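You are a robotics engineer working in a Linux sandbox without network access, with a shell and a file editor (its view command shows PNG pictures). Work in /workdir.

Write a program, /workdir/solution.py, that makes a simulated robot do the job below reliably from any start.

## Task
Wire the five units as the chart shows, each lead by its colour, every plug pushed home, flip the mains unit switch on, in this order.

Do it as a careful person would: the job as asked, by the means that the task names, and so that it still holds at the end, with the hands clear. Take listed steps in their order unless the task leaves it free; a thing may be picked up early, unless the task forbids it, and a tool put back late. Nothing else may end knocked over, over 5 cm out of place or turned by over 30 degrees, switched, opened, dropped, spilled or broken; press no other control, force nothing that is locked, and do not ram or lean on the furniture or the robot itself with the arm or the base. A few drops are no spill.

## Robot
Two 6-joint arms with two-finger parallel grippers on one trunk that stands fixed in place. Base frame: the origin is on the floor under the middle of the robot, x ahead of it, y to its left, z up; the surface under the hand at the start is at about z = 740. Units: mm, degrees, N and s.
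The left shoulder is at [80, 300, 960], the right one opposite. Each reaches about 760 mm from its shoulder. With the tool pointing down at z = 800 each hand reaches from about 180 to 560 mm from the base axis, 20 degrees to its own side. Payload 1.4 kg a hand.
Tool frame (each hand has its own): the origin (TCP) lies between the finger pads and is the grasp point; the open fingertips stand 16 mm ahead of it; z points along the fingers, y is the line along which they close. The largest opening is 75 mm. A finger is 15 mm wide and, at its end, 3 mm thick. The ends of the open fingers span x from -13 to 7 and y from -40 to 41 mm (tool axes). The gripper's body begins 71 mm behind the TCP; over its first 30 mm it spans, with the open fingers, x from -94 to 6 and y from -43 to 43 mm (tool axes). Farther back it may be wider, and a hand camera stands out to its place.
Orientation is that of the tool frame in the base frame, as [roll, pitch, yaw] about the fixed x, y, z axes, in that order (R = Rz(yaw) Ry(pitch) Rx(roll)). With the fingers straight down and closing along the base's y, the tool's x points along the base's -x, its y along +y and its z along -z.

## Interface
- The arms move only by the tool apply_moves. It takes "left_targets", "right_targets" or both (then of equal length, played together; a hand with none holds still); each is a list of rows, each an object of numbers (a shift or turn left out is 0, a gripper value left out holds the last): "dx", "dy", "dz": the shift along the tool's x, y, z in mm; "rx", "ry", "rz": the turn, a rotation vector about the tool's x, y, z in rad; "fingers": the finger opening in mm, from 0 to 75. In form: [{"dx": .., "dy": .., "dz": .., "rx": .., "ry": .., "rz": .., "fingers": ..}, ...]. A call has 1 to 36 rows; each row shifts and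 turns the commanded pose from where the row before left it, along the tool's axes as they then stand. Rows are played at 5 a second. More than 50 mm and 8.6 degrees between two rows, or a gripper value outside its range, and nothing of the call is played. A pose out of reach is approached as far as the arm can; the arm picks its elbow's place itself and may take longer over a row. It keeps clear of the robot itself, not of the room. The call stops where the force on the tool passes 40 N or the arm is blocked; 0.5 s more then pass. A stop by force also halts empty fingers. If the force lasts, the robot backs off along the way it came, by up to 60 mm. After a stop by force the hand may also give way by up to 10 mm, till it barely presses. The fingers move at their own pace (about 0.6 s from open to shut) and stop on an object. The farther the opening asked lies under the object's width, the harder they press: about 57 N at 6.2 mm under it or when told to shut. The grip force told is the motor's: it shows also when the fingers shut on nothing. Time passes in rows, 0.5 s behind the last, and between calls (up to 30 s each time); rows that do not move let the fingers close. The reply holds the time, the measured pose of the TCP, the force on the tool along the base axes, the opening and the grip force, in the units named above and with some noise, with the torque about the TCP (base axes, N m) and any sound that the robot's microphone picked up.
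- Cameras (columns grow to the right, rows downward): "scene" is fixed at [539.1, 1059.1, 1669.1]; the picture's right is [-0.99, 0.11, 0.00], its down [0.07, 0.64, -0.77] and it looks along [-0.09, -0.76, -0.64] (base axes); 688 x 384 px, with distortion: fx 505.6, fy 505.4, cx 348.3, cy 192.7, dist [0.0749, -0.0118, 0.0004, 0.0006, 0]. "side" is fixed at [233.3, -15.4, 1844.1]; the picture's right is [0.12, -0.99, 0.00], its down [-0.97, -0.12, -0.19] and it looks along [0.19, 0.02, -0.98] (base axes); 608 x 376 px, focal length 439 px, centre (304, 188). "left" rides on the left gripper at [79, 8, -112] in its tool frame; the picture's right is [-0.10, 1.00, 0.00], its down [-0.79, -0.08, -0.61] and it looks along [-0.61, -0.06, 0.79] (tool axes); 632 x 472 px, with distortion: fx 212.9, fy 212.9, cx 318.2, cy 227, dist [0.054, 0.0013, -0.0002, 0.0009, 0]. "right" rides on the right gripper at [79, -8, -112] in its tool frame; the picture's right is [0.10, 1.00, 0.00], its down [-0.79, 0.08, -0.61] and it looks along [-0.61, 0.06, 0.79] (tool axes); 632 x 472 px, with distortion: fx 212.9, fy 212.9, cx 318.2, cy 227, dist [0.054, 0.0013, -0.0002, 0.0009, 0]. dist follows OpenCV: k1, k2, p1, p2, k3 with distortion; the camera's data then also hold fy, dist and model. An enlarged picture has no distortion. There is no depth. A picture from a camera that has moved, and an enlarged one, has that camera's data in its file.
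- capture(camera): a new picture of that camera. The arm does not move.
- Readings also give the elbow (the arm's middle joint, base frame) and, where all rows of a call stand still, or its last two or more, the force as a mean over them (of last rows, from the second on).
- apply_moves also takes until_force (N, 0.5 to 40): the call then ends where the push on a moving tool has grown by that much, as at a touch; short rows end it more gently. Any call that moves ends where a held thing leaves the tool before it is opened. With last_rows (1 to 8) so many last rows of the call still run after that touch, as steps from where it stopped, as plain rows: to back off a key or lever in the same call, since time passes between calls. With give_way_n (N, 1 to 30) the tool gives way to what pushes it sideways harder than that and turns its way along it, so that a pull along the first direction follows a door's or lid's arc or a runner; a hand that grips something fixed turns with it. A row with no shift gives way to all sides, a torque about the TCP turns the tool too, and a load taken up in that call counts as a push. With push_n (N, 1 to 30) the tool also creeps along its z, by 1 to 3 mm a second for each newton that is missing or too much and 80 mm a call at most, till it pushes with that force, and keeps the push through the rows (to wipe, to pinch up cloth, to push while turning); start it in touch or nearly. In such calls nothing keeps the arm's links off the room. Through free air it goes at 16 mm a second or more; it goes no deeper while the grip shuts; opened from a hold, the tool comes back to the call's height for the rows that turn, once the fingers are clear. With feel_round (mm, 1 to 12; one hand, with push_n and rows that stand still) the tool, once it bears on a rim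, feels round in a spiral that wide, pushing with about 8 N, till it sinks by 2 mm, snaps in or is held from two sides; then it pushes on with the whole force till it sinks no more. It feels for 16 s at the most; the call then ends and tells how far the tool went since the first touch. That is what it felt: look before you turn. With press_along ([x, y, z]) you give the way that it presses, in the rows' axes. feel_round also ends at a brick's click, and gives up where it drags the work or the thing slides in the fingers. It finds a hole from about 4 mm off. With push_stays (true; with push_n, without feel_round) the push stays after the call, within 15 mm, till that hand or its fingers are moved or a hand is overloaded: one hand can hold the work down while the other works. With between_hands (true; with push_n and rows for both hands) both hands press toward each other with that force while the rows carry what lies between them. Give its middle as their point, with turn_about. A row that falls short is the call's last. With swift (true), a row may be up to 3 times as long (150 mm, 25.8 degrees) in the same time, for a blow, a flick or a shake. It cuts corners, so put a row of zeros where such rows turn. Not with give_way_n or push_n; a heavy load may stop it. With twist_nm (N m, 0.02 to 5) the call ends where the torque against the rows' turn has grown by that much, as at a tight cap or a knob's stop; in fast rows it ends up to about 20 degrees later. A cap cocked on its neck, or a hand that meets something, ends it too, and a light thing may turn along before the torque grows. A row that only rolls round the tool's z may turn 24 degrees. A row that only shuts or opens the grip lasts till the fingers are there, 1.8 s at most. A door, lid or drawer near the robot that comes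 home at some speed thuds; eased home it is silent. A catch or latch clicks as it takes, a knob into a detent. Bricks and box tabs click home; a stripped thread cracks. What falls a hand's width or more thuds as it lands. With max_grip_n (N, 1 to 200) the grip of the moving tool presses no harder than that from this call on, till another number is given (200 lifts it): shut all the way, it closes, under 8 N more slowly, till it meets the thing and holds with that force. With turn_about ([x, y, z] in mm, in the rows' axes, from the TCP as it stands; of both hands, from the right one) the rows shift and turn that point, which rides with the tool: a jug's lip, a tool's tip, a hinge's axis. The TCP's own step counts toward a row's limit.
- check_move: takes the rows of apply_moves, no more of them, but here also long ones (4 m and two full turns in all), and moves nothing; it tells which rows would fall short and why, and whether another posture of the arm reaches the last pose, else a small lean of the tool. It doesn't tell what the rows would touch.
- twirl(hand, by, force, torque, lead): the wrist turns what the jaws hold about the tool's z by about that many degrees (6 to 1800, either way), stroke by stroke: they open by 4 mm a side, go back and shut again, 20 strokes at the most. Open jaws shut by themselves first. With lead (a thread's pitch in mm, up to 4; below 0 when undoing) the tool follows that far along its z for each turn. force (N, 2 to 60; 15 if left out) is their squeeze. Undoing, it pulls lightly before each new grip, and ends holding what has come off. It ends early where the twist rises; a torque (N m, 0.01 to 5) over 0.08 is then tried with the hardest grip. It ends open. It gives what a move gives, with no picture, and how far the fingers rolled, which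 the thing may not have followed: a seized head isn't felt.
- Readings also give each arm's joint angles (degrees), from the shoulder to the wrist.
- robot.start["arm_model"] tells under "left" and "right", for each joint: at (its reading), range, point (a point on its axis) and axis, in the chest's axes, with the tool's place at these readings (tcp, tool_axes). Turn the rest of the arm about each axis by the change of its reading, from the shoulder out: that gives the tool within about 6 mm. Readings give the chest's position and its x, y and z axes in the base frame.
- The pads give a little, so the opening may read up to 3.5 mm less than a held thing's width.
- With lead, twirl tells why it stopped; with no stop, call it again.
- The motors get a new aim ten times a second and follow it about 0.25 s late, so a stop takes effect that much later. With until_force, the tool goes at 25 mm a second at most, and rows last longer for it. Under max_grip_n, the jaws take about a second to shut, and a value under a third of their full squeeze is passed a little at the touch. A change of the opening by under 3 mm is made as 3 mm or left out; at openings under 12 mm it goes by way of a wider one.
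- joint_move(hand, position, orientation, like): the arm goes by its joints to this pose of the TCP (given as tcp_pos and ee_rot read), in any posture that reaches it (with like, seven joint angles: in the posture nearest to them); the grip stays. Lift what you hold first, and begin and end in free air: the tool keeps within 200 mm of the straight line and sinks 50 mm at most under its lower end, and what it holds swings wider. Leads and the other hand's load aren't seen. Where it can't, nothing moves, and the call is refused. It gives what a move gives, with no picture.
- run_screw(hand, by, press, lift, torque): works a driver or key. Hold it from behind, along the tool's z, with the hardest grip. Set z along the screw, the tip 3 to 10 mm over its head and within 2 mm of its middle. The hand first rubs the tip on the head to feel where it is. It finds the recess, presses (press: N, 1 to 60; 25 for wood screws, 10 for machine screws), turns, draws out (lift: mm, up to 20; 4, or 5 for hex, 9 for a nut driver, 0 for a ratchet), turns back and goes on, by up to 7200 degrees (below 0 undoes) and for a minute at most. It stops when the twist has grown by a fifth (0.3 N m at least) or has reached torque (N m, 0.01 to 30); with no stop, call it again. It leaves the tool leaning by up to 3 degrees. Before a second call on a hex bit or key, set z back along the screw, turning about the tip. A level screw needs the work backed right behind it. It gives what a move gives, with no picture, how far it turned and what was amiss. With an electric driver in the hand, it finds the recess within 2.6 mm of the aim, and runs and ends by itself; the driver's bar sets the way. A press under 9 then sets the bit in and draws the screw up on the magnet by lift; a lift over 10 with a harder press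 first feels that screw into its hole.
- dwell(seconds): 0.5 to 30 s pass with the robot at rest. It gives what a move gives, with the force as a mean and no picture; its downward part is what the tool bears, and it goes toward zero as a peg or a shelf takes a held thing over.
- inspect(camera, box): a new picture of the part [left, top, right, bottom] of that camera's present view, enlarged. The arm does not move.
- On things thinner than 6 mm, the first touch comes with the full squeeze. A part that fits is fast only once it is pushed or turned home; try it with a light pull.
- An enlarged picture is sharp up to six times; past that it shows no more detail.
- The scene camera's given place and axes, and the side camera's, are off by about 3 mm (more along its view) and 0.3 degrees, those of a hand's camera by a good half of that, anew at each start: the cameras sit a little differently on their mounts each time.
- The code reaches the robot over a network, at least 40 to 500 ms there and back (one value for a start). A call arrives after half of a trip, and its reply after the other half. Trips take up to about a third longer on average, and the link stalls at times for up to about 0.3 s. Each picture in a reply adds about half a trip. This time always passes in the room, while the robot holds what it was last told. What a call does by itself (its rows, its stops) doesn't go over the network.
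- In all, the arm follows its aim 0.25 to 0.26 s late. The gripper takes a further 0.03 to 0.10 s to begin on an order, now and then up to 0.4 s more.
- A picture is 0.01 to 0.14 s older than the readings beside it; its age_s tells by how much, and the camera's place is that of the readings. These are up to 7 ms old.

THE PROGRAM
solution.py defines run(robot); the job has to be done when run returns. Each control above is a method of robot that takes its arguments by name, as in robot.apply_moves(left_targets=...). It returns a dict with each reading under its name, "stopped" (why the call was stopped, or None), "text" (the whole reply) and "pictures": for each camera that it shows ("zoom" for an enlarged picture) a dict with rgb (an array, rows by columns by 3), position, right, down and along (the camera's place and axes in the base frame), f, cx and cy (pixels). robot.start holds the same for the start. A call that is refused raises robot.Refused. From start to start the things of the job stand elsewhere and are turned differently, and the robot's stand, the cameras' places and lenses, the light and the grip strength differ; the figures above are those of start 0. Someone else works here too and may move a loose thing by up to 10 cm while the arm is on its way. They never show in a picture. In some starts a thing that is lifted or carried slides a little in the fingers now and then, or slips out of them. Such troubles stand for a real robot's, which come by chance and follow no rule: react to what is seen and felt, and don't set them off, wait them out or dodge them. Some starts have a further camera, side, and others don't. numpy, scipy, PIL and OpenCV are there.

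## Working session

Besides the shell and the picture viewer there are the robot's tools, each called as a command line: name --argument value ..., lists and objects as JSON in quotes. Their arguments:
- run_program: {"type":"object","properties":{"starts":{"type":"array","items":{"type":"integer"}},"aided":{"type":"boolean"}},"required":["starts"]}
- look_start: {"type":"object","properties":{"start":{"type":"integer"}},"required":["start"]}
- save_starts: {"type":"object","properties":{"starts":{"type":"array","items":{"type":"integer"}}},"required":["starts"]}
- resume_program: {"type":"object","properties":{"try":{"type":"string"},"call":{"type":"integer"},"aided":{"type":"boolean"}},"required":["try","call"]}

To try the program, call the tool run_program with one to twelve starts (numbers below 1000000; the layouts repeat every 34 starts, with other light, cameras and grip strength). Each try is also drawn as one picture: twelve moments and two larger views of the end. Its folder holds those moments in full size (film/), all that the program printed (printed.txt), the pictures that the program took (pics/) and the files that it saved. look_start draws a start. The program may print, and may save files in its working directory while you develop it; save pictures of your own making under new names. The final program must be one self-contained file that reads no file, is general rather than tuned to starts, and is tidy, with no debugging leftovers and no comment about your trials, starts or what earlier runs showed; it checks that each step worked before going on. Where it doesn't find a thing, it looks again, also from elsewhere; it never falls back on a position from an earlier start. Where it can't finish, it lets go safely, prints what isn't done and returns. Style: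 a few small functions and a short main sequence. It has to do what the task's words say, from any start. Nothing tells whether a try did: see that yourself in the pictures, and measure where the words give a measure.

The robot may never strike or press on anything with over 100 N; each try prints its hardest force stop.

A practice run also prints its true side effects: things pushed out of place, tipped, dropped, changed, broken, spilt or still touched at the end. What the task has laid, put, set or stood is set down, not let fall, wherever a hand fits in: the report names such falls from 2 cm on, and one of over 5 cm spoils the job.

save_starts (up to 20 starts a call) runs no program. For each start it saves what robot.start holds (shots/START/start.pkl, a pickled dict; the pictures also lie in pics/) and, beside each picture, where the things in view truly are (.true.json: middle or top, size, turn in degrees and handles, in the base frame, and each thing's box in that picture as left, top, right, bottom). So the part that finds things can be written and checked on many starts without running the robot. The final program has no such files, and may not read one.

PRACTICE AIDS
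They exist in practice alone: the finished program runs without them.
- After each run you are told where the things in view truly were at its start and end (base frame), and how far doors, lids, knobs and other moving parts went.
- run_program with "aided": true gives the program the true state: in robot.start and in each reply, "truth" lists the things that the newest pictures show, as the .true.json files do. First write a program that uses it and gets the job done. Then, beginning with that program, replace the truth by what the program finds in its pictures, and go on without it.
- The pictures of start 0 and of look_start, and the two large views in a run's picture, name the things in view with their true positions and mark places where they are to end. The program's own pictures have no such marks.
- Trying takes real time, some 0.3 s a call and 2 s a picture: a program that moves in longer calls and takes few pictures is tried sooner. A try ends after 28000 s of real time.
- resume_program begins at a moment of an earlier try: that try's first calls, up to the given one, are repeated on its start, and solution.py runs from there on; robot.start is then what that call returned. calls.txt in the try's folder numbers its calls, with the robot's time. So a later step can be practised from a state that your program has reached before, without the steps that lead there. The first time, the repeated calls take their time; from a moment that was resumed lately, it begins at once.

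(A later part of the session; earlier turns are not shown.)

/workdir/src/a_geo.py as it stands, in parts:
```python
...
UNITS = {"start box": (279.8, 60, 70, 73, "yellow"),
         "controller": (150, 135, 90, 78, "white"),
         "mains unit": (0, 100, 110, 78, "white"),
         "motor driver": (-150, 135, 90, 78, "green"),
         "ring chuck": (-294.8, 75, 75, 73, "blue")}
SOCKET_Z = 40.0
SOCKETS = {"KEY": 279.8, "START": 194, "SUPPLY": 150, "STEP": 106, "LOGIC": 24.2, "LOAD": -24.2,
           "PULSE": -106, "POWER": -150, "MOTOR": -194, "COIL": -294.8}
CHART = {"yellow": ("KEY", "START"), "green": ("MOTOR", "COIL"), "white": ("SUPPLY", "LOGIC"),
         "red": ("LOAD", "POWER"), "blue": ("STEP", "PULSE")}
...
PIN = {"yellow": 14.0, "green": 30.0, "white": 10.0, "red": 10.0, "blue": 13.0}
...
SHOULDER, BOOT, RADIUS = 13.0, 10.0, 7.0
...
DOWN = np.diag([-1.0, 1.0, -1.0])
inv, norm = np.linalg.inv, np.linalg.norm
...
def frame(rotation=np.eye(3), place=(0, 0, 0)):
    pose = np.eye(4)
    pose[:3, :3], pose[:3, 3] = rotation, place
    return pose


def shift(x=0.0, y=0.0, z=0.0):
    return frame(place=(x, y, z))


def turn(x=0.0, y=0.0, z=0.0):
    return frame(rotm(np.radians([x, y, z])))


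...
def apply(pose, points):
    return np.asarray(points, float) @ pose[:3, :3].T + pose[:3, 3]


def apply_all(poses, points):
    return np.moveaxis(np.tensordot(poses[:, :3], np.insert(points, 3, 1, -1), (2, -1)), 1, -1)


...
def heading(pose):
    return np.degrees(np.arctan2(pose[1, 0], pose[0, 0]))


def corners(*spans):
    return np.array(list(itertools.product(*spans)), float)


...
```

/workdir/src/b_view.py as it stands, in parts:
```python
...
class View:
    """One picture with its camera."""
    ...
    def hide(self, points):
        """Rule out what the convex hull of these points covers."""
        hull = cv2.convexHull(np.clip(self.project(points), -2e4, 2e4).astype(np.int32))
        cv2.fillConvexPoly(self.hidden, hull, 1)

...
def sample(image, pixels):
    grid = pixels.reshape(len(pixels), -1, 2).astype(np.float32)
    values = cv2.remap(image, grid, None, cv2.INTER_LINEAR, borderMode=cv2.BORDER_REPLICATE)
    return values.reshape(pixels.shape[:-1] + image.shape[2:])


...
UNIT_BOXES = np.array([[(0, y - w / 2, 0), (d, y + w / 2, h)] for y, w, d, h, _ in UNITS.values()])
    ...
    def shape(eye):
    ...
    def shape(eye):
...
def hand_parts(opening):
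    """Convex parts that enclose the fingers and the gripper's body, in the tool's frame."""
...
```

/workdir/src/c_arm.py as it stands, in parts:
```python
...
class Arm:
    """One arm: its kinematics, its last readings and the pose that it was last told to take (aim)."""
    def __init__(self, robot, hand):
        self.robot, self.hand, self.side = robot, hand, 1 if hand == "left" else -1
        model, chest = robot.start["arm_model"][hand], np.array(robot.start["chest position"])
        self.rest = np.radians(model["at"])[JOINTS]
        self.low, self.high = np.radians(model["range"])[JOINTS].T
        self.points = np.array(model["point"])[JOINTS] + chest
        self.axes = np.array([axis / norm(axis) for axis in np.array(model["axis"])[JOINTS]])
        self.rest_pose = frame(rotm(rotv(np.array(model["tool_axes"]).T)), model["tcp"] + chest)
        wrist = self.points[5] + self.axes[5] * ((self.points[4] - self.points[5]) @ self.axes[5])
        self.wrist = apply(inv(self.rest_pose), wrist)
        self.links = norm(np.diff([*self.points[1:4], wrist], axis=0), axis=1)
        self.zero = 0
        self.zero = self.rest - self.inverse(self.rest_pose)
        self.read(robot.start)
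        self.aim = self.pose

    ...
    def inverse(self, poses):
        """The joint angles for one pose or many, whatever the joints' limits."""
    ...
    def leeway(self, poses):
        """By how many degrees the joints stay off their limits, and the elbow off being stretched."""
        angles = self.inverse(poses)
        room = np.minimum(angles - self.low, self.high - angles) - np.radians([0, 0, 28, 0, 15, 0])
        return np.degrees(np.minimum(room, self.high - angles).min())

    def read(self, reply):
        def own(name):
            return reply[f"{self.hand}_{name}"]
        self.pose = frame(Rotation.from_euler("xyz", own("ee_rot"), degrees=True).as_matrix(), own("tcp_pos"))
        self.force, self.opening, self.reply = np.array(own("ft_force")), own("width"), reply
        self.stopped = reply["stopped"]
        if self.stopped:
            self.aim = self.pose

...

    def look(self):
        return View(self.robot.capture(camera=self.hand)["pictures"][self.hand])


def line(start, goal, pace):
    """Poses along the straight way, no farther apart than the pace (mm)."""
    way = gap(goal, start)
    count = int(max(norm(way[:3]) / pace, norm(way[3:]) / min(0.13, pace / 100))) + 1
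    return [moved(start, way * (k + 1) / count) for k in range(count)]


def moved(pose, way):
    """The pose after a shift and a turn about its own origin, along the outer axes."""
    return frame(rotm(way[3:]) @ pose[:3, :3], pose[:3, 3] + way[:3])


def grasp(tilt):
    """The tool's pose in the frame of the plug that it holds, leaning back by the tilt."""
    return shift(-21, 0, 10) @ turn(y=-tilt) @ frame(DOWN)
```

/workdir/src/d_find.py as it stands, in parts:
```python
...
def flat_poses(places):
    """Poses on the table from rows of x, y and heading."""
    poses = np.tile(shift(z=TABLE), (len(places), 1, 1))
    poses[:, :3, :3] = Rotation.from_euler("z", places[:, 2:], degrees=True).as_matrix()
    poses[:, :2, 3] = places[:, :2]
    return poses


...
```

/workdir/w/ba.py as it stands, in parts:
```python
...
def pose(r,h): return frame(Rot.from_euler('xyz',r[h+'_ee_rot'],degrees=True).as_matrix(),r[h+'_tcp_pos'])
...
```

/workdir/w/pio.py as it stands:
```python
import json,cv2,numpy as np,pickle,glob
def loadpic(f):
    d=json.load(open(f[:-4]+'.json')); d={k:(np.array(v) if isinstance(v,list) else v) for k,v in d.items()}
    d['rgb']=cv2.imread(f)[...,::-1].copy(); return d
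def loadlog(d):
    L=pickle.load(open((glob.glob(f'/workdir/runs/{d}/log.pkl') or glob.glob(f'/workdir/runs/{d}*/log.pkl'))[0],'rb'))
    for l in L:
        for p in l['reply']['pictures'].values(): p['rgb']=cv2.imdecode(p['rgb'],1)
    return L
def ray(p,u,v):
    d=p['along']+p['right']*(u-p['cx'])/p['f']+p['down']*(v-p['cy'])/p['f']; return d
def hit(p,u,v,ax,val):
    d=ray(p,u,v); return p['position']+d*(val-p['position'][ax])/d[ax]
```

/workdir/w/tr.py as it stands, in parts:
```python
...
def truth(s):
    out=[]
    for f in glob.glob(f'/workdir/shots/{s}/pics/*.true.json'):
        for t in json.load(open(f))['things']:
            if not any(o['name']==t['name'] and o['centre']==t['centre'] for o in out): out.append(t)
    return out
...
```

```bash
cd /workdir && python3 - <<'E'
s=open('src/c_arm.py').read()
a=s.index('def grasp(')
s=s[:a].rstrip()+'\n'
s=s.replace('''    def look(self):
        return View(self.robot.capture(camera=self.hand)["pictures"][self.hand])
''','''    def look(self):
        return View(self.robot.capture(camera=self.hand)["pictures"][self.hand])

    def zoom(self, whole, pixel, times):
        """An enlarged picture about that pixel of the whole one."""
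        half = whole.size / times / 2
        pixel = np.clip(pixel, half, whole.size - half)
        box = np.r_[pixel - half, pixel + half].round().astype(int).tolist()
        return View(self.robot.inspect(camera=self.hand, box=box)["pictures"]["zoom"])

    def hide_in(self, *views):
        for view, part in itertools.product(views, hand_parts(self.opening)):
            view.hide(apply(self.pose, part))
''')
s=s.replace('''        """By how many degrees the joints stay off their limits, and the elbow off being stretched."""
        angles = self.inverse(poses)
        room = np.minimum(angles - self.low, self.high - angles) - np.radians([0, 0, 28, 0, 15, 0])
        return np.degrees(np.minimum(room, self.high - angles).min())''','''        """For each pose, by how many degrees the joints stay off their limits and the elbow off being straight."""
        angles = self.inverse(poses)
        room = np.minimum(angles - self.low - np.radians([0, 0, 28, 0, 12, 0]), self.high - angles)
        return np.degrees(room.min(-1))''')
s=s.replace('''        self.stopped = reply["stopped"]
''','''        self.stopped = reply["stopped"]
        self.heard += " ".join(line for line in reply["text"].splitlines() if line.startswith("heard"))
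''').replace('''        self.read(robot.start)
''','''        self.heard = ""
        self.read(robot.start)
''')
open('src/c_arm.py','w').write(s)
E
cat > src/e_plan.py <<'E'


# ---------------------------------------------------------------- planning

OPENING = 26.0
CARRY = 39.0  # how far a plug is lifted
LANE = 105.0  # how far before the units a plug is carried along them
REACH = {"yellow": 150, "green": 170, "white": 195, "red": 195, "blue": 270}  # slack between a lead's boots


def grasp(tilt, lean=0, flip=0):
    """The tool's pose in the frame of a lying plug: leaning back and aside, a fingertip's corner at the table."""
    height = 0.5 - RADIUS + 6 * abs(np.sin(np.radians(tilt))) + 13 * abs(np.sin(np.radians(lean)))
    return shift(z=height) @ turn(z=180 * flip) @ turn(x=lean) @ turn(y=-tilt) @ frame(DOWN) @ shift(z=-16)


# Grips with what speaks against each: those that can push a plug in, and those that can move it on the table.
PUSH_GRIPS = [(grasp(40), 0), (grasp(46), 4), (grasp(34), 6)]
MOVE_GRIPS = [(grasp(tilt, lean, flip), abs(tilt - 20) / 8 + abs(lean) + 3 * flip)
              for tilt in (20, 40, 0, -18) for lean in (0, 14, -14, 28, -28) for flip in (0, 1)]


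def hand_points():
    """Points on the fingers, the gripper's body, its camera and the wrist, in the tool's frame."""
    parts = [corners(np.linspace(-94, 6, 5), np.linspace(-43, 43, 5), (-71, -100)),
             corners((64, 94), (-22, 0, 22), (-100, -135)), corners((-76, -12), (-32, 32), (-140, -200))]
    for z in np.linspace(16, -64, 11):
        front = np.interp(z, (-48, -42, -31, 16), (-93, -72, -50, -6))
        outer = OPENING / 2 + np.interp(z, (-50, -8, 16), (25, 7, 3))
        parts.append(corners(np.linspace(front, 6, 6), (-outer, outer), [z]))
    return np.concatenate(parts)


HAND = hand_points()


class Bench:
    """What is known of the table: the row of units, the filled sockets and what lies about."""

    def __init__(self, row):
        self.row, self.filled = row, set()
        self.loose = []  # (colour, pose)
        self.maps = {}

    def mouth(self, socket):
        return self.row @ shift(0, SOCKETS[socket], SOCKET_Z)

    def boxes(self):
        """What the hands keep off, in the row's frame: the units, what stands on them and the seated plugs."""
        tops = [[(12, y - 30, 0), (depth - 8, y + 30, top + 24)] for y, _, depth, top, _ in UNITS.values()]
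        plugs = [np.array([(-42, -8, -8), (0, 8, 8)]) + (0, SOCKETS[name], SOCKET_Z) for name in self.filled]
        return np.array([*UNIT_BOXES, *tops, *plugs])

    def clearance(self, poses):
        """For each pose of the tool, how far the hand stays off those boxes, the robot's trunk and the side wall."""
        points, boxes = apply_all(inv(self.row) @ poses, HAND)[:, :, None], self.boxes()
        off_boxes = np.maximum(boxes[:, 0] - points, points - boxes[:, 1]).max(-1).min((1, 2))
        return np.minimum.reduce([off_boxes, apply_all(poses, HAND)[..., 0].min(1) - 110, points[..., 1].min((1, 2)) + 620])

    def clutter(self, points, colour):
        """How much of these points is covered by leads of other colours."""
        cells = ((points[..., 1::-1] - MAP[0, 0, 1::-1]) / MAP_STEP)
        return sample(sum(image for name, image in self.maps.items() if name != colour), cells).mean(-1)

    def route(self, start, end):
        """The poses that a plug is carried through: up, out to the lane before the units, along it and in."""
        def lifted(pose, lane):
            back = max(0.0, (inv(self.row) @ pose)[0, 3] + LANE) if lane else 0.0
            return shift(*(-back * self.row[:2, 0]), self.row[2, 3] + RADIUS + CARRY - pose[2, 3]) @ pose
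        return [lifted(start, False), lifted(start, True), lifted(end, True), lifted(end, False), end]

    def fits(self, arm, poses):
        """For each pose of the tool, whether the arm gets there with room to spare."""
        across = np.minimum(poses[:, 1, 3] * arm.side, apply_all(poses, arm.wrist[None])[:, 0, 1] * arm.side)
        good = (arm.leeway(poses) > 7) & (across > -190)
        if good.any():
            good[good] = self.clearance(poses[good]) > 5
        return good

    def passable(self, arm, grip, start, end):
        """Whether the arm can take a plug with this grip and carry it from start to end."""
        stops = [shift(z=110) @ start, start, *self.route(start, end)]
        poses = [pose for a, b in zip(stops, stops[1:]) for pose in line(a, b, 25)]
        return self.fits(arm, np.array(poses) @ grip).all()


def before(mouth, colour, distance):
    """A plug's pose with its tip that far before a socket's mouth."""
    return mouth @ shift(-distance - PIN[colour] - SHOULDER)


def socket_for(bench, colour, plug):
    """The free socket for a plug, so that the two ends of its lead need not cross."""
    free = sorted(set(CHART[colour]) - bench.filled, key=SOCKETS.get)
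    others = [pose for name, pose in bench.loose if name == colour and pose is not plug]
    divide = others[0][1, 3] if others else np.mean([bench.mouth(name)[1, 3] for name in free])
    return free[-1] if plug[1, 3] > divide else free[0]


def pushers(bench, arms, colour, socket):
    """The arms and grips that can push a plug into this socket, the best first."""
    mouth = bench.mouth(socket)
    poses = np.array([before(mouth, colour, distance) for distance in (70, -PIN[colour])])
    options = [(cost - arm.side * mouth[1, 3] / 20, arm, grip) for arm in arms for grip, cost in PUSH_GRIPS
               if arm.leeway(poses @ grip).min() > 7 and arm.side * mouth[1, 3] > -110]
    return [option[1:] for option in sorted(options, key=lambda option: option[0])]


def plan_direct(bench, arms, colour, plug, socket):
    """An arm and a grip that take the plug from where it lies to its socket, or None."""
    end = before(bench.mouth(socket), colour, 25)
    for arm, grip in pushers(bench, arms, colour, socket):
        if bench.passable(arm, grip, plug, end):
            return arm, grip
    return None


def plan_move(bench, arms, colour, plug, socket):
    """An arm, a grip and a spot to lay the plug on so that it is easier to plug in from there, or None."""
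    mouth = bench.mouth(socket)
    across = np.r_[mouth[1, 3] + np.arange(-240, 241, 40), plug[1, 3] + np.arange(-40, 41, 40)]
    places = corners(mouth[0, 3] - np.arange(85, 240, 30), across, np.arange(-120, 121, 20))
    spots = flat_poses(places) @ shift(z=RADIUS)
    cost = (norm(spots[:, :2, 3] - plug[:2, 3], axis=1) / 12 + norm(spots[:, :2, 3] - mouth[:2, 3], axis=1) / 10
            + abs(places[:, 2]) / 5 + 120 * bench.clutter(apply_all(spots, FOOTPRINT), colour))
    ready = np.zeros(len(spots), bool)
    for arm, grip in pushers(bench, arms, colour, socket):
        ready |= np.min([arm.leeway(spots @ turn(z=swing) @ grip) for swing in (-25, 25)], 0) > 7
    cost += 60 * ~ready
    for anchor in set(CHART[colour]) & bench.filled:
        boots = apply_all(spots, np.array([(-23.0, 0, 0)]))[:, 0]
        cost += 3 * np.maximum(0, norm(boots - apply(bench.mouth(anchor), (-36, 0, 0)), axis=1) - REACH[colour])
    options = []
    for arm, (grip, dislike) in itertools.product(arms, MOVE_GRIPS):
        if bench.fits(arm, np.array([shift(z=z) @ plug @ grip for z in (0, 40, 110)])).all():
            good = np.flatnonzero(arm.leeway(spots @ grip) > 7)
            options += [(cost[k] + dislike, arm, grip, spots[k]) for k in good[np.argsort(cost[good])[:25]]]
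    for _, arm, grip, spot in sorted(options, key=lambda option: option[0]):
        if bench.passable(arm, grip, plug, spot):
            return arm, grip, spot
    return None


FOOTPRINT = corners(np.arange(-30.0, 41, 5), np.arange(-20, 21, 4), [0])
E
cat > w/t.py <<'E'
from dv import *
import time
class R: start=pickle.load(open('/workdir/shots/0/start.pkl','rb'))
arms=[Arm(R,'left'),Arm(R,'right')]
def gname(g):
    for t in(40,46,34,20,0,-18):
        for l in(0,14,-14,28,-28):
            for f in(0,1):
                if np.allclose(g,grasp(t,l,f)): return f'{t},{l},{f}'
n=[0,0,0]; t0=time.time()
for s in range(34):
    TR=truth(s); sw=[t for t in TR if 'switch' in t['name']][0]['centre']; b=Bench(shift(sw[0]-45,sw[1]-8.5,740)); b.maps={c:np.zeros(MAP.shape[:2],np.float32) for c in CHART}
    for c in CHART:
        T=[t for t in TR if t['name']==c+' plug']
        for t in T:
            P=shift(*t['centre'])@turn(z=t['yaw']+90)
            if len(T)==2 and P[:3,0]@(2*P[:3,3]-T[0]['centre']-T[1]['centre'])<0: P=P@turn(z=180)
            b.loose.append((c,P@shift(t['size'][2]/2-PIN[c]-13)))
    o=''
    for c,P in b.loose:
        k=socket_for(b,c,P); d=plan_direct(b,arms,c,P,k)
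        if d: n[0]+=1; continue
        m=plan_move(b,arms,c,P,k); n[1 if m else 2]+=1
        if not m or s<6 or P[0,3]>b.row[0,3]-35: o+=f' {c[0]}({P[0,3]-b.row[0,3]:.0f},{P[1,3]:.0f}|{heading(P):.0f})'+(f'>{m[0].hand[0]}{gname(m[1])}({m[2][0,3]-b.row[0,3]:.0f},{m[2][1,3]:.0f}|{heading(m[2]):.0f})' if m else ' NONE')
    if o: print(s,o)
print(n,time.time()-t0)
E
python3 w/t.py
```

```text
0  r(-229,-210|-115)>r0,0,1(-115,-150|-40) b(-285,292|98)>l20,0,0(-85,186|0)
1  w(-155,303|97)>l20,0,0(-85,230|0) r(-204,-222|-79)>r20,0,0(-85,-150|0) b(-200,239|103)>l0,0,0(-115,199|0)
2  y(-49,359|94)>l20,0,0(-85,359|0) y(-35,136|-86)>l20,14,0(-85,176|0) g(-79,-209|-94)>r0,0,0(-115,-214|0)
3  g(-62,-228|-93)>r20,0,0(-85,-228|0) w(-28,134|-75)>l20,14,0(-85,105|0) r(-235,-307|-109)>r0,0,0(-115,-190|0) b(-118,141|80)>l20,0,0(-85,141|0) b(-178,-208|-100)>r0,0,0(-115,-146|0)
4  w(-183,296|95)>l20,0,0(-85,230|0) b(-238,247|89)>l20,0,0(-85,186|0)
5  g(-45,-112|92)>r0,0,0(-115,-114|0) b(-271,282|97)>l0,0,0(-115,186|0)
7  r(-12,-45|73) NONE
18  g(26,-332|-63)>r0,0,0(-115,-292|0)
21  g(-7,-403|-79)>r20,0,0(-85,-344|0)
22  g(-34,-146|84)>r20,-14,0(-85,-186|0)
23  g(48,-395|-65)>r20,14,0(-85,-344|0)
27  w(-27,0|-87)>l20,14,0(-85,0|0)
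33  g(-18,-409|-77)>r0,14,0(-85,-434|0)
[238, 101, 1] 8.19743824005127
```

```bash
cd /workdir && ls . src w && cat src/a_geo.py src/b_view.py
```

```text
.:
pics
runs
shots
solution.py
src
start0
w

src:
a_geo.py
b_view.py
c_arm.py
d_find.py
e_plan.py

w:
M.npy
ba.py
dev.py
dv.py
e2.py
e3.py
e4.py
e5.py
e6.py
e7.py
e8.py
kin.py
m.png
m1.png
m2.png
mk.sh
mont.py
mp.py
pio.py
reach.py
t.py
tr.py
vis0.py
import itertools

import cv2
import numpy as np
from scipy.spatial.transform import Rotation

# ---------------------------------------------------------------- the things

TABLE = 740.0
# The row's frame: origin on the table under the middle of the mains unit's front, x into the units.
# name: (middle y, width, depth, height, colour)
UNITS = {"start box": (279.8, 60, 70, 73, "yellow"),
         "controller": (150, 135, 90, 78, "white"),
         "mains unit": (0, 100, 110, 78, "white"),
         "motor driver": (-150, 135, 90, 78, "green"),
         "ring chuck": (-294.8, 75, 75, 73, "blue")}
SOCKET_Z = 40.0
SOCKETS = {"KEY": 279.8, "START": 194, "SUPPLY": 150, "STEP": 106, "LOGIC": 24.2, "LOAD": -24.2,
           "PULSE": -106, "POWER": -150, "MOTOR": -194, "COIL": -294.8}
CHART = {"yellow": ("KEY", "START"), "green": ("MOTOR", "COIL"), "white": ("SUPPLY", "LOGIC"),
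         "red": ("LOAD", "POWER"), "blue": ("STEP", "PULSE")}
# A plug's frame: origin in the middle of its body, x along the pin, z up.
PIN = {"yellow": 14.0, "green": 30.0, "white": 10.0, "red": 10.0, "blue": 13.0}
BORE = {"yellow": 2.17, "green": 3.52, "white": 3.15, "red": 3.15, "blue": (6.4, 4.4)}
SHOULDER, BOOT, RADIUS = 13.0, 10.0, 7.0

# ---------------------------------------------------------------- geometry

DOWN = np.diag([-1.0, 1.0, -1.0])
inv, norm = np.linalg.inv, np.linalg.norm


def rotm(vector):
    return cv2.Rodrigues(np.array(vector, float))[0]


def rotv(matrix):
    return Rotation.from_matrix(matrix).as_rotvec()


def frame(rotation=np.eye(3), place=(0, 0, 0)):
    pose = np.eye(4)
    pose[:3, :3], pose[:3, 3] = rotation, place
    return pose


def shift(x=0.0, y=0.0, z=0.0):
    return frame(place=(x, y, z))


def turn(x=0.0, y=0.0, z=0.0):
    return frame(rotm(np.radians([x, y, z])))


def nudge(step):
    """The pose of a shift (mm) and a rotation vector (rad), or the poses of many."""
    poses = np.tile(np.eye(4), step.shape[:-1] + (1, 1))
    poses[..., :3, :3], poses[..., :3, 3] = Rotation.from_rotvec(step[..., 3:]).as_matrix(), step[..., :3]
    return poses


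def gap(goal, pose):
    """Shift and rotation vector from pose to goal, along the outer axes."""
    return np.r_[goal[:3, 3] - pose[:3, 3], rotv(goal[:3, :3] @ pose[:3, :3].T)]


def apply(pose, points):
    return np.asarray(points, float) @ pose[:3, :3].T + pose[:3, 3]


def apply_all(poses, points):
    return np.moveaxis(np.tensordot(poses[:, :3], np.insert(points, 3, 1, -1), (2, -1)), 1, -1)


def apart(pose, other):
    return norm(pose[:3, 3] - other[:3, 3])


def heading(pose):
    return np.degrees(np.arctan2(pose[1, 0], pose[0, 0]))


def corners(*spans):
    return np.array(list(itertools.product(*spans)), float)


def pieces(a, b, length, trim=0.0):
    """The line from a to b, shortened at both ends and cut into pieces of about that length."""
    a, b = np.asarray(a, float), np.asarray(b, float)
    full = norm(b - a)
    at = np.linspace(trim, full - trim, max(1, round((full - 2 * trim) / length)) + 1)
    points = a + (b - a) * at[:, None] / full
    return np.stack([points[:-1], points[1:]], 1)


# ---------------------------------------------------------------- pictures

class View:
    """One picture with its camera."""

    def __init__(self, picture):
        self.rgb = picture["rgb"]
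        self.size = np.array(self.rgb.shape[1::-1])
        axes = np.array([picture["right"], picture["down"], picture["along"]]).T
        self.pose = frame(Rotation.from_matrix(axes).as_matrix(), picture["position"])
        self.eye = self.pose[:3, 3]
        self.f = np.array([picture["f"], picture.get("fy", picture["f"])])
        self.centre = np.array([picture["cx"], picture["cy"]]) - 0.5
        self.dist = picture.get("dist", np.zeros(5))
        self.tone = cv2.GaussianBlur(np.log(self.rgb.astype(np.float32) + 20), (0, 0), 0.7)
        self.hidden = np.zeros(self.rgb.shape[:2], np.uint8)

    def project(self, points):
        points = (points - self.eye) @ self.pose[:3, :3]
        x, y = np.moveaxis(points[..., :2] / np.maximum(points[..., 2:], 1e-3), -1, 0)
        k1, k2, p1, p2, _ = self.dist
        r = np.minimum(x * x + y * y, 4)
        radial = 1 + r * (k1 + r * k2)
        return np.stack([x * radial + 2 * p1 * x * y + p2 * (r + 2 * x * x),
                         y * radial + 2 * p2 * x * y + p1 * (r + 2 * y * y)], -1) * self.f + self.centre

    def hide(self, points):
        """Rule out what the convex hull of these points covers."""
        hull = cv2.convexHull(np.clip(self.project(points), -2e4, 2e4).astype(np.int32))
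        cv2.fillConvexPoly(self.hidden, hull, 1)

    def shows(self, pixels):
        inside = ((pixels > 2) & (pixels < self.size - 3)).all(-1)
        column, line = np.moveaxis(np.clip(pixels, 0, self.size - 1).astype(int), -1, 0)
        return inside & (self.hidden[line, column] == 0)


def sample(image, pixels):
    grid = pixels.reshape(len(pixels), -1, 2).astype(np.float32)
    values = cv2.remap(image, grid, None, cv2.INTER_LINEAR, borderMode=cv2.BORDER_REPLICATE)
    return values.reshape(pixels.shape[:-1] + image.shape[2:])


def find_edges(view, ends, reach):
    """For line pieces in the picture: the normal, the way along it to the best edge, and that edge's weight."""
    along = ends[:, 1] - ends[:, 0]
    normal = along[:, ::-1] * [1, -1] / np.maximum(norm(along, axis=1, keepdims=True), 1e-6)
    offsets = np.arange(-reach - 2, reach + 3)
    grid = (ends[:, 0, None, None] + along[:, None, None] * np.linspace(0.1, 0.9, 5)[:, None, None]
            + normal[:, None, None] * offsets[:, None])
    profile = sample(view.tone, grid).mean(1)
    slope = norm(profile[:, 2:] - profile[:, :-2], axis=-1) / 2
    before, at, after = slope[:, :-2], slope[:, 1:-1], slope[:, 2:]
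    merit = np.tanh(at / 0.15) * (at >= before) * (at >= after) * np.exp(-(offsets[2:-2] / reach) ** 2)
    best = np.arange(len(ends)), merit.argmax(1)
    bend = np.minimum(before[best] - 2 * at[best] + after[best], -1e-6)
    way = offsets[2:-2][best[1]] + np.clip((before[best] - after[best]) / (2 * bend), -1, 1)
    return normal, way, np.clip((at[best] - 0.012) / 0.04, 0, 1) * (merit[best] > 0)


def fit_edges(views, shape, start, prior, spread, reaches):
    """Lay a shape's edges on those in the pictures, staying near the prior pose within the spread (mm, degrees).

    Gives the pose and the share of the edges in sight that found their match."""
    pose, share = start, 0.0
    spread = np.r_[spread[:3], np.radians(spread[3:])]
    for reach in reaches:
        matches = []
        for view in views:
            edges, trust = shape(apply(inv(pose), view.eye))
            ends = view.project(apply(pose, edges))
            seen = view.shows(ends).all(1)
            if seen.sum() >= 6:
                normal, way, weight = find_edges(view, ends[seen], reach)
                goal = (ends[seen].mean(1) * normal).sum(1) + way
                matches.append((view, edges[seen], normal, goal, weight, trust[seen]))
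        if not matches:
            return pose, 0.0
        weight, trust = (np.concatenate([match[k] for match in matches]) for k in (4, 5))

        def misfit(trial):
            return np.concatenate([(view.project(apply(trial, edges)).mean(1) * normal).sum(1) - goal
                                   for view, edges, normal, goal, _, _ in matches])

        for _ in range(4):
            error = misfit(pose)
            slopes = np.array([misfit(pose @ nudge(step)) - error for step in np.diag(spread * 1e-3)]).T * 1e3
            firm = trust * weight / (max(0.6, reach / 4) ** 2 + error ** 2) / 2
            off = gap(inv(prior) @ pose, np.eye(4)) / spread
            step = np.linalg.solve((slopes.T * firm) @ slopes + np.eye(6), -(slopes.T * firm) @ error - off)
            pose = pose @ nudge(step * spread)
        share = np.average(np.minimum(2 * weight, 1) * (abs(misfit(pose)) < 1.5), weights=trust)
    return pose, share


def likeness(rgb, colour):
    """How much each pixel looks like that colour, from 0 to 1."""
    hue, tint, light = np.moveaxis(cv2.cvtColor(rgb.astype(np.float32) / 255, cv2.COLOR_RGB2HSV), -1, 0)
    if colour == "white":
        warm = np.exp(-(((hue + 150) % 360 - 180) / 35) ** 2)
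        return np.clip((0.42 - 0.17 * warm - tint) / 0.14, 0, 1) * np.clip((light - 0.3) / 0.2, 0, 1)
    middle, width = HUES[colour]
    near = np.clip((width - abs((hue - middle + 180) % 360 - 180)) / 6, 0, 1)
    return near * np.clip((tint - 0.3) / 0.2, 0, 1) * np.clip((light - 0.08) / 0.08, 0, 1)


HUES = {"yellow": (56, 17), "green": (142, 32), "red": (354, 18), "blue": (222, 22)}


def edge_scores(view, edges, poses, blur, colour=None):
    """For each of many poses, how well the picture has edges along these (and the colour inside them)."""
    tone = cv2.GaussianBlur(view.tone, (0, 0), blur)
    slope = np.dstack([cv2.Sobel(tone, -1, 1, 0), cv2.Sobel(tone, -1, 0, 1)]) * blur / 8
    ends = view.project(apply_all(poses, edges))
    along = ends[:, :, 1] - ends[:, :, 0]
    along /= np.maximum(norm(along, axis=-1, keepdims=True), 1e-6)
    found = sample(slope, ends.mean(2))
    u, v = found[..., :3], found[..., 3:]
    across = norm(u * along[..., 1:] - v * along[..., :1], axis=-1)
    lengthwise = norm(u * along[..., :1] + v * along[..., 1:], axis=-1)
    score = np.tanh((across - lengthwise) / 0.07)
    if colour:
        like = cv2.GaussianBlur(likeness(view.rgb, colour), (0, 0), blur / 2)
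        inward = along[..., ::-1] * [1, -1] * 2 * blur
        inward *= np.sign(((ends.mean((1, 2))[:, None] - ends.mean(2)) * inward).sum(-1, keepdims=True))
        score += sample(like, ends.mean(2) + inward) - 0.7 * sample(like, ends.mean(2) - inward)
    return (score * view.shows(ends.mean(2))).mean(1)


def search(view, edges, start, pivot, scatter, blurs, colour=None, count=2500):
    """The best of many poses scattered about the start (mm and degrees, in the pivot's frame), ever more closely."""
    steps, scatter = np.zeros((1, 6)), np.r_[scatter[:3], np.radians(scatter[3:])]
    for stage, blur in enumerate(blurs):
        steps = steps[RANDOM.integers(len(steps), size=count)] + RANDOM.normal(size=(count, 6)) * scatter * 0.4 ** stage
        poses = pivot @ nudge(steps) @ inv(pivot) @ start
        unlikely = ((steps / scatter) ** 2).sum(1) * 0.002
        order = np.argsort(unlikely - edge_scores(view, edges, poses, blur, colour))
        steps = steps[order[:count // 50]]
    return poses[order[0]]


RANDOM = np.random.default_rng(0)


# ---------------------------------------------------------------- shapes

def unit_edges(name):
    """A unit's edges as (pieces, the two faces that meet there, trust), in the row's frame."""
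    middle, width, depth, top, _ = UNITS[name]
    front, up = (-1, 0, 0), (0, 0, 1)
    left, right = middle + width / 2, middle - width / 2
    found = [(pieces((0, left, top), (0, right, top), 12, 3), (front, up), 0.3),
             (pieces((depth, left, top), (depth, right, top), 15, 3), (up, up), 0.5),
             (pieces((-23, middle - 12, 1.8), (-23, middle + 12, 1.8), 7, 1), (up, up), 0.6)]
    for y, side in ((left, 1), (right, -1)):
        found += [(pieces((0, y, 0), (0, middle + 12 * side, 0), 12, 3), (front, front), 0.5),
                  (pieces((0, y, 0), (0, y, top), 12, 3), (front, (0, side, 0)), 0.5),
                  (pieces((0, y, top), (depth, y, top), 15, 3), (up, up), 0.5),
                  (pieces((-23, middle + 12 * side, 1.8), (0, middle + 12 * side, 1.8), 7, 1), (up, up), 1)]
    for colour, pair in CHART.items():
        for y in (SOCKETS[s] for s in pair if right < SOCKETS[s] < left):
            if colour == "blue":
                rim = np.array([(1, 1), (1, -1), (-1, -1), (-1, 1)]) * BORE[colour]
            else:
                angle = np.arange(10) * np.pi / 5
                rim = np.c_[np.cos(angle), np.sin(angle)] * BORE[colour] * 1.035
            rim = np.c_[np.zeros(len(rim)), rim] + (0, y, SOCKET_Z)
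            found += [(pieces(a, b, 3.5), (front, front), 1.5) for a, b in zip(rim, np.roll(rim, 1, 0))]
    return found


ROW_PARTS = [(piece, faces, trust) for name in UNITS for part, faces, trust in unit_edges(name) for piece in part]
ROW_EDGES, ROW_FACES, ROW_TRUST = (np.array(column, float) for column in zip(*ROW_PARTS))
UNIT_BOXES = np.array([[(0, y - w / 2, 0), (d, y + w / 2, h)] for y, w, d, h, _ in UNITS.values()])


def row_shape(origin=(0, 0, 0)):
    """A function that gives the row's edges as seen from an eye, about this origin, and how far each is trusted."""
    def shape(eye):
        middles = ROW_EDGES.mean(1)
        sight = eye + origin - middles
        sight = sight / norm(sight, axis=1, keepdims=True) + 1e-9
        seen = (ROW_FACES * sight[:, None]).sum(-1).max(1) > 0.12
        for low, high in UNIT_BOXES:
            a, b = (low + (1, 1, -9) - middles) / sight, (high - 1 - middles) / sight
            enter, leave = np.minimum(a, b).max(1), np.maximum(a, b).min(1)
            seen &= (enter > leave) | (leave < 0)
        return ROW_EDGES[seen] - origin, ROW_TRUST[seen]
    return shape


def plug_ring(colour, x, inset=0.0):
    """The corners of a plug's cross-section: a rounded square for the blue one, else an octagon."""
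    if colour == "blue":
        angle = np.radians(np.arange(16) * 30 - np.arange(16) // 4 * 30)
        middles = np.repeat([(1, 1), (-1, 1), (-1, -1), (1, -1)], 4, 0) * (5.3, 4.8)
        ring = middles + np.c_[np.cos(angle), np.sin(angle)] * (2.2 - inset)
    else:
        angle = np.radians(np.arange(8) * 45 + 22.5)
        ring = np.c_[np.cos(angle), np.sin(angle)] * (RADIUS - inset) / np.cos(np.pi / 8)
    return np.c_[np.full(len(ring), x), ring]


def plug_shape(colour):
    """A function that gives a plug's edges as seen from an eye, and how far each is trusted."""
    bevel = 2.2 if colour == "blue" else 1.0
    points = np.concatenate([plug_ring(colour, end * (SHOULDER - bevel * back), bevel * inset)
                             for back, inset in ((0, 1), (0.3, 0.3), (1, 0)) for end in (1, -1)])

    def shape(eye):
        sight = -eye / norm(eye)
        flat = (points - eye) / ((points - eye) @ sight)[:, None] @ np.linalg.svd(sight[None])[2][1:].T
        hull = points[cv2.convexHull((flat * 1e3).astype(np.float32), returnPoints=False).ravel()]
        parts = [(pieces(a, b, 1.5 + 0.08 * abs(a - b)[0]), min(1.0, norm(a - b) / 1.5))
                 for a, b in zip(hull, np.roll(hull, 1, 0)) if norm(a - b) > 0.7]
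        ring = plug_ring(colour, np.sign(eye[0]) * (SHOULDER - RIM * bevel))
        before = np.roll(ring, 1, 0)
        facing = np.cross(ring - before, (1, 0, 0)) @ eye > norm(ring - before, axis=1) * (RADIUS + 0.1 * norm(eye))
        for k in np.flatnonzero(facing & (norm(ring - before, axis=1) > 3)):
            if abs(sight[0]) > 0.4:
                parts.append((pieces(ring[k], before[k], 1.5, 0.5), 0.7))
            if facing[k - 1] and colour != "blue":
                parts.append((pieces(before[k], before[k] * (-1, 1, 1), 6, 1), 0.5))
        edges = np.concatenate([part for part, _ in parts])
        trust = np.concatenate([np.full(len(part), trust) for part, trust in parts])
        path = edges.mean(1) - sight * np.linspace(0, 45, 23)[:, None, None]
        back, aside = -SHOULDER - path[..., 0], norm(path[..., 1:], axis=-1)
        covered = ((back > 0) & (back < BOOT + 6) & (aside < np.maximum(4.6 - 0.14 * back, 3))
                   | (path[..., 0] > SHOULDER) & (path[..., 0] < SHOULDER + PIN[colour]) & (aside < 4)).any(0)
        return edges[~covered], trust[~covered]
    return shape


RIM = 0.8


def hand_parts(opening):
    """Convex parts that enclose the fingers and the gripper's body, in the tool's frame."""
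    parts = [corners((-94, 8), (-48, 48), (-66, -100)), corners((-78, -10), (-34, 34), (-100, -200))]
    for side in (1, -1):
        for outline in ([(7, 3.5, 17), (-7, 3.5, 17), (7, 10, -6), (-27, 10, -6)],
                        [(7, 10, -6), (-27, 10, -6), (7, 31, -52), (-75, 31, -52), (7, 31, -70)]):
            parts.append(np.array([(x, side * (opening / 2 + y * outer), z)
                                   for x, y, z in outline for outer in (0, 1)]))
    return parts
```

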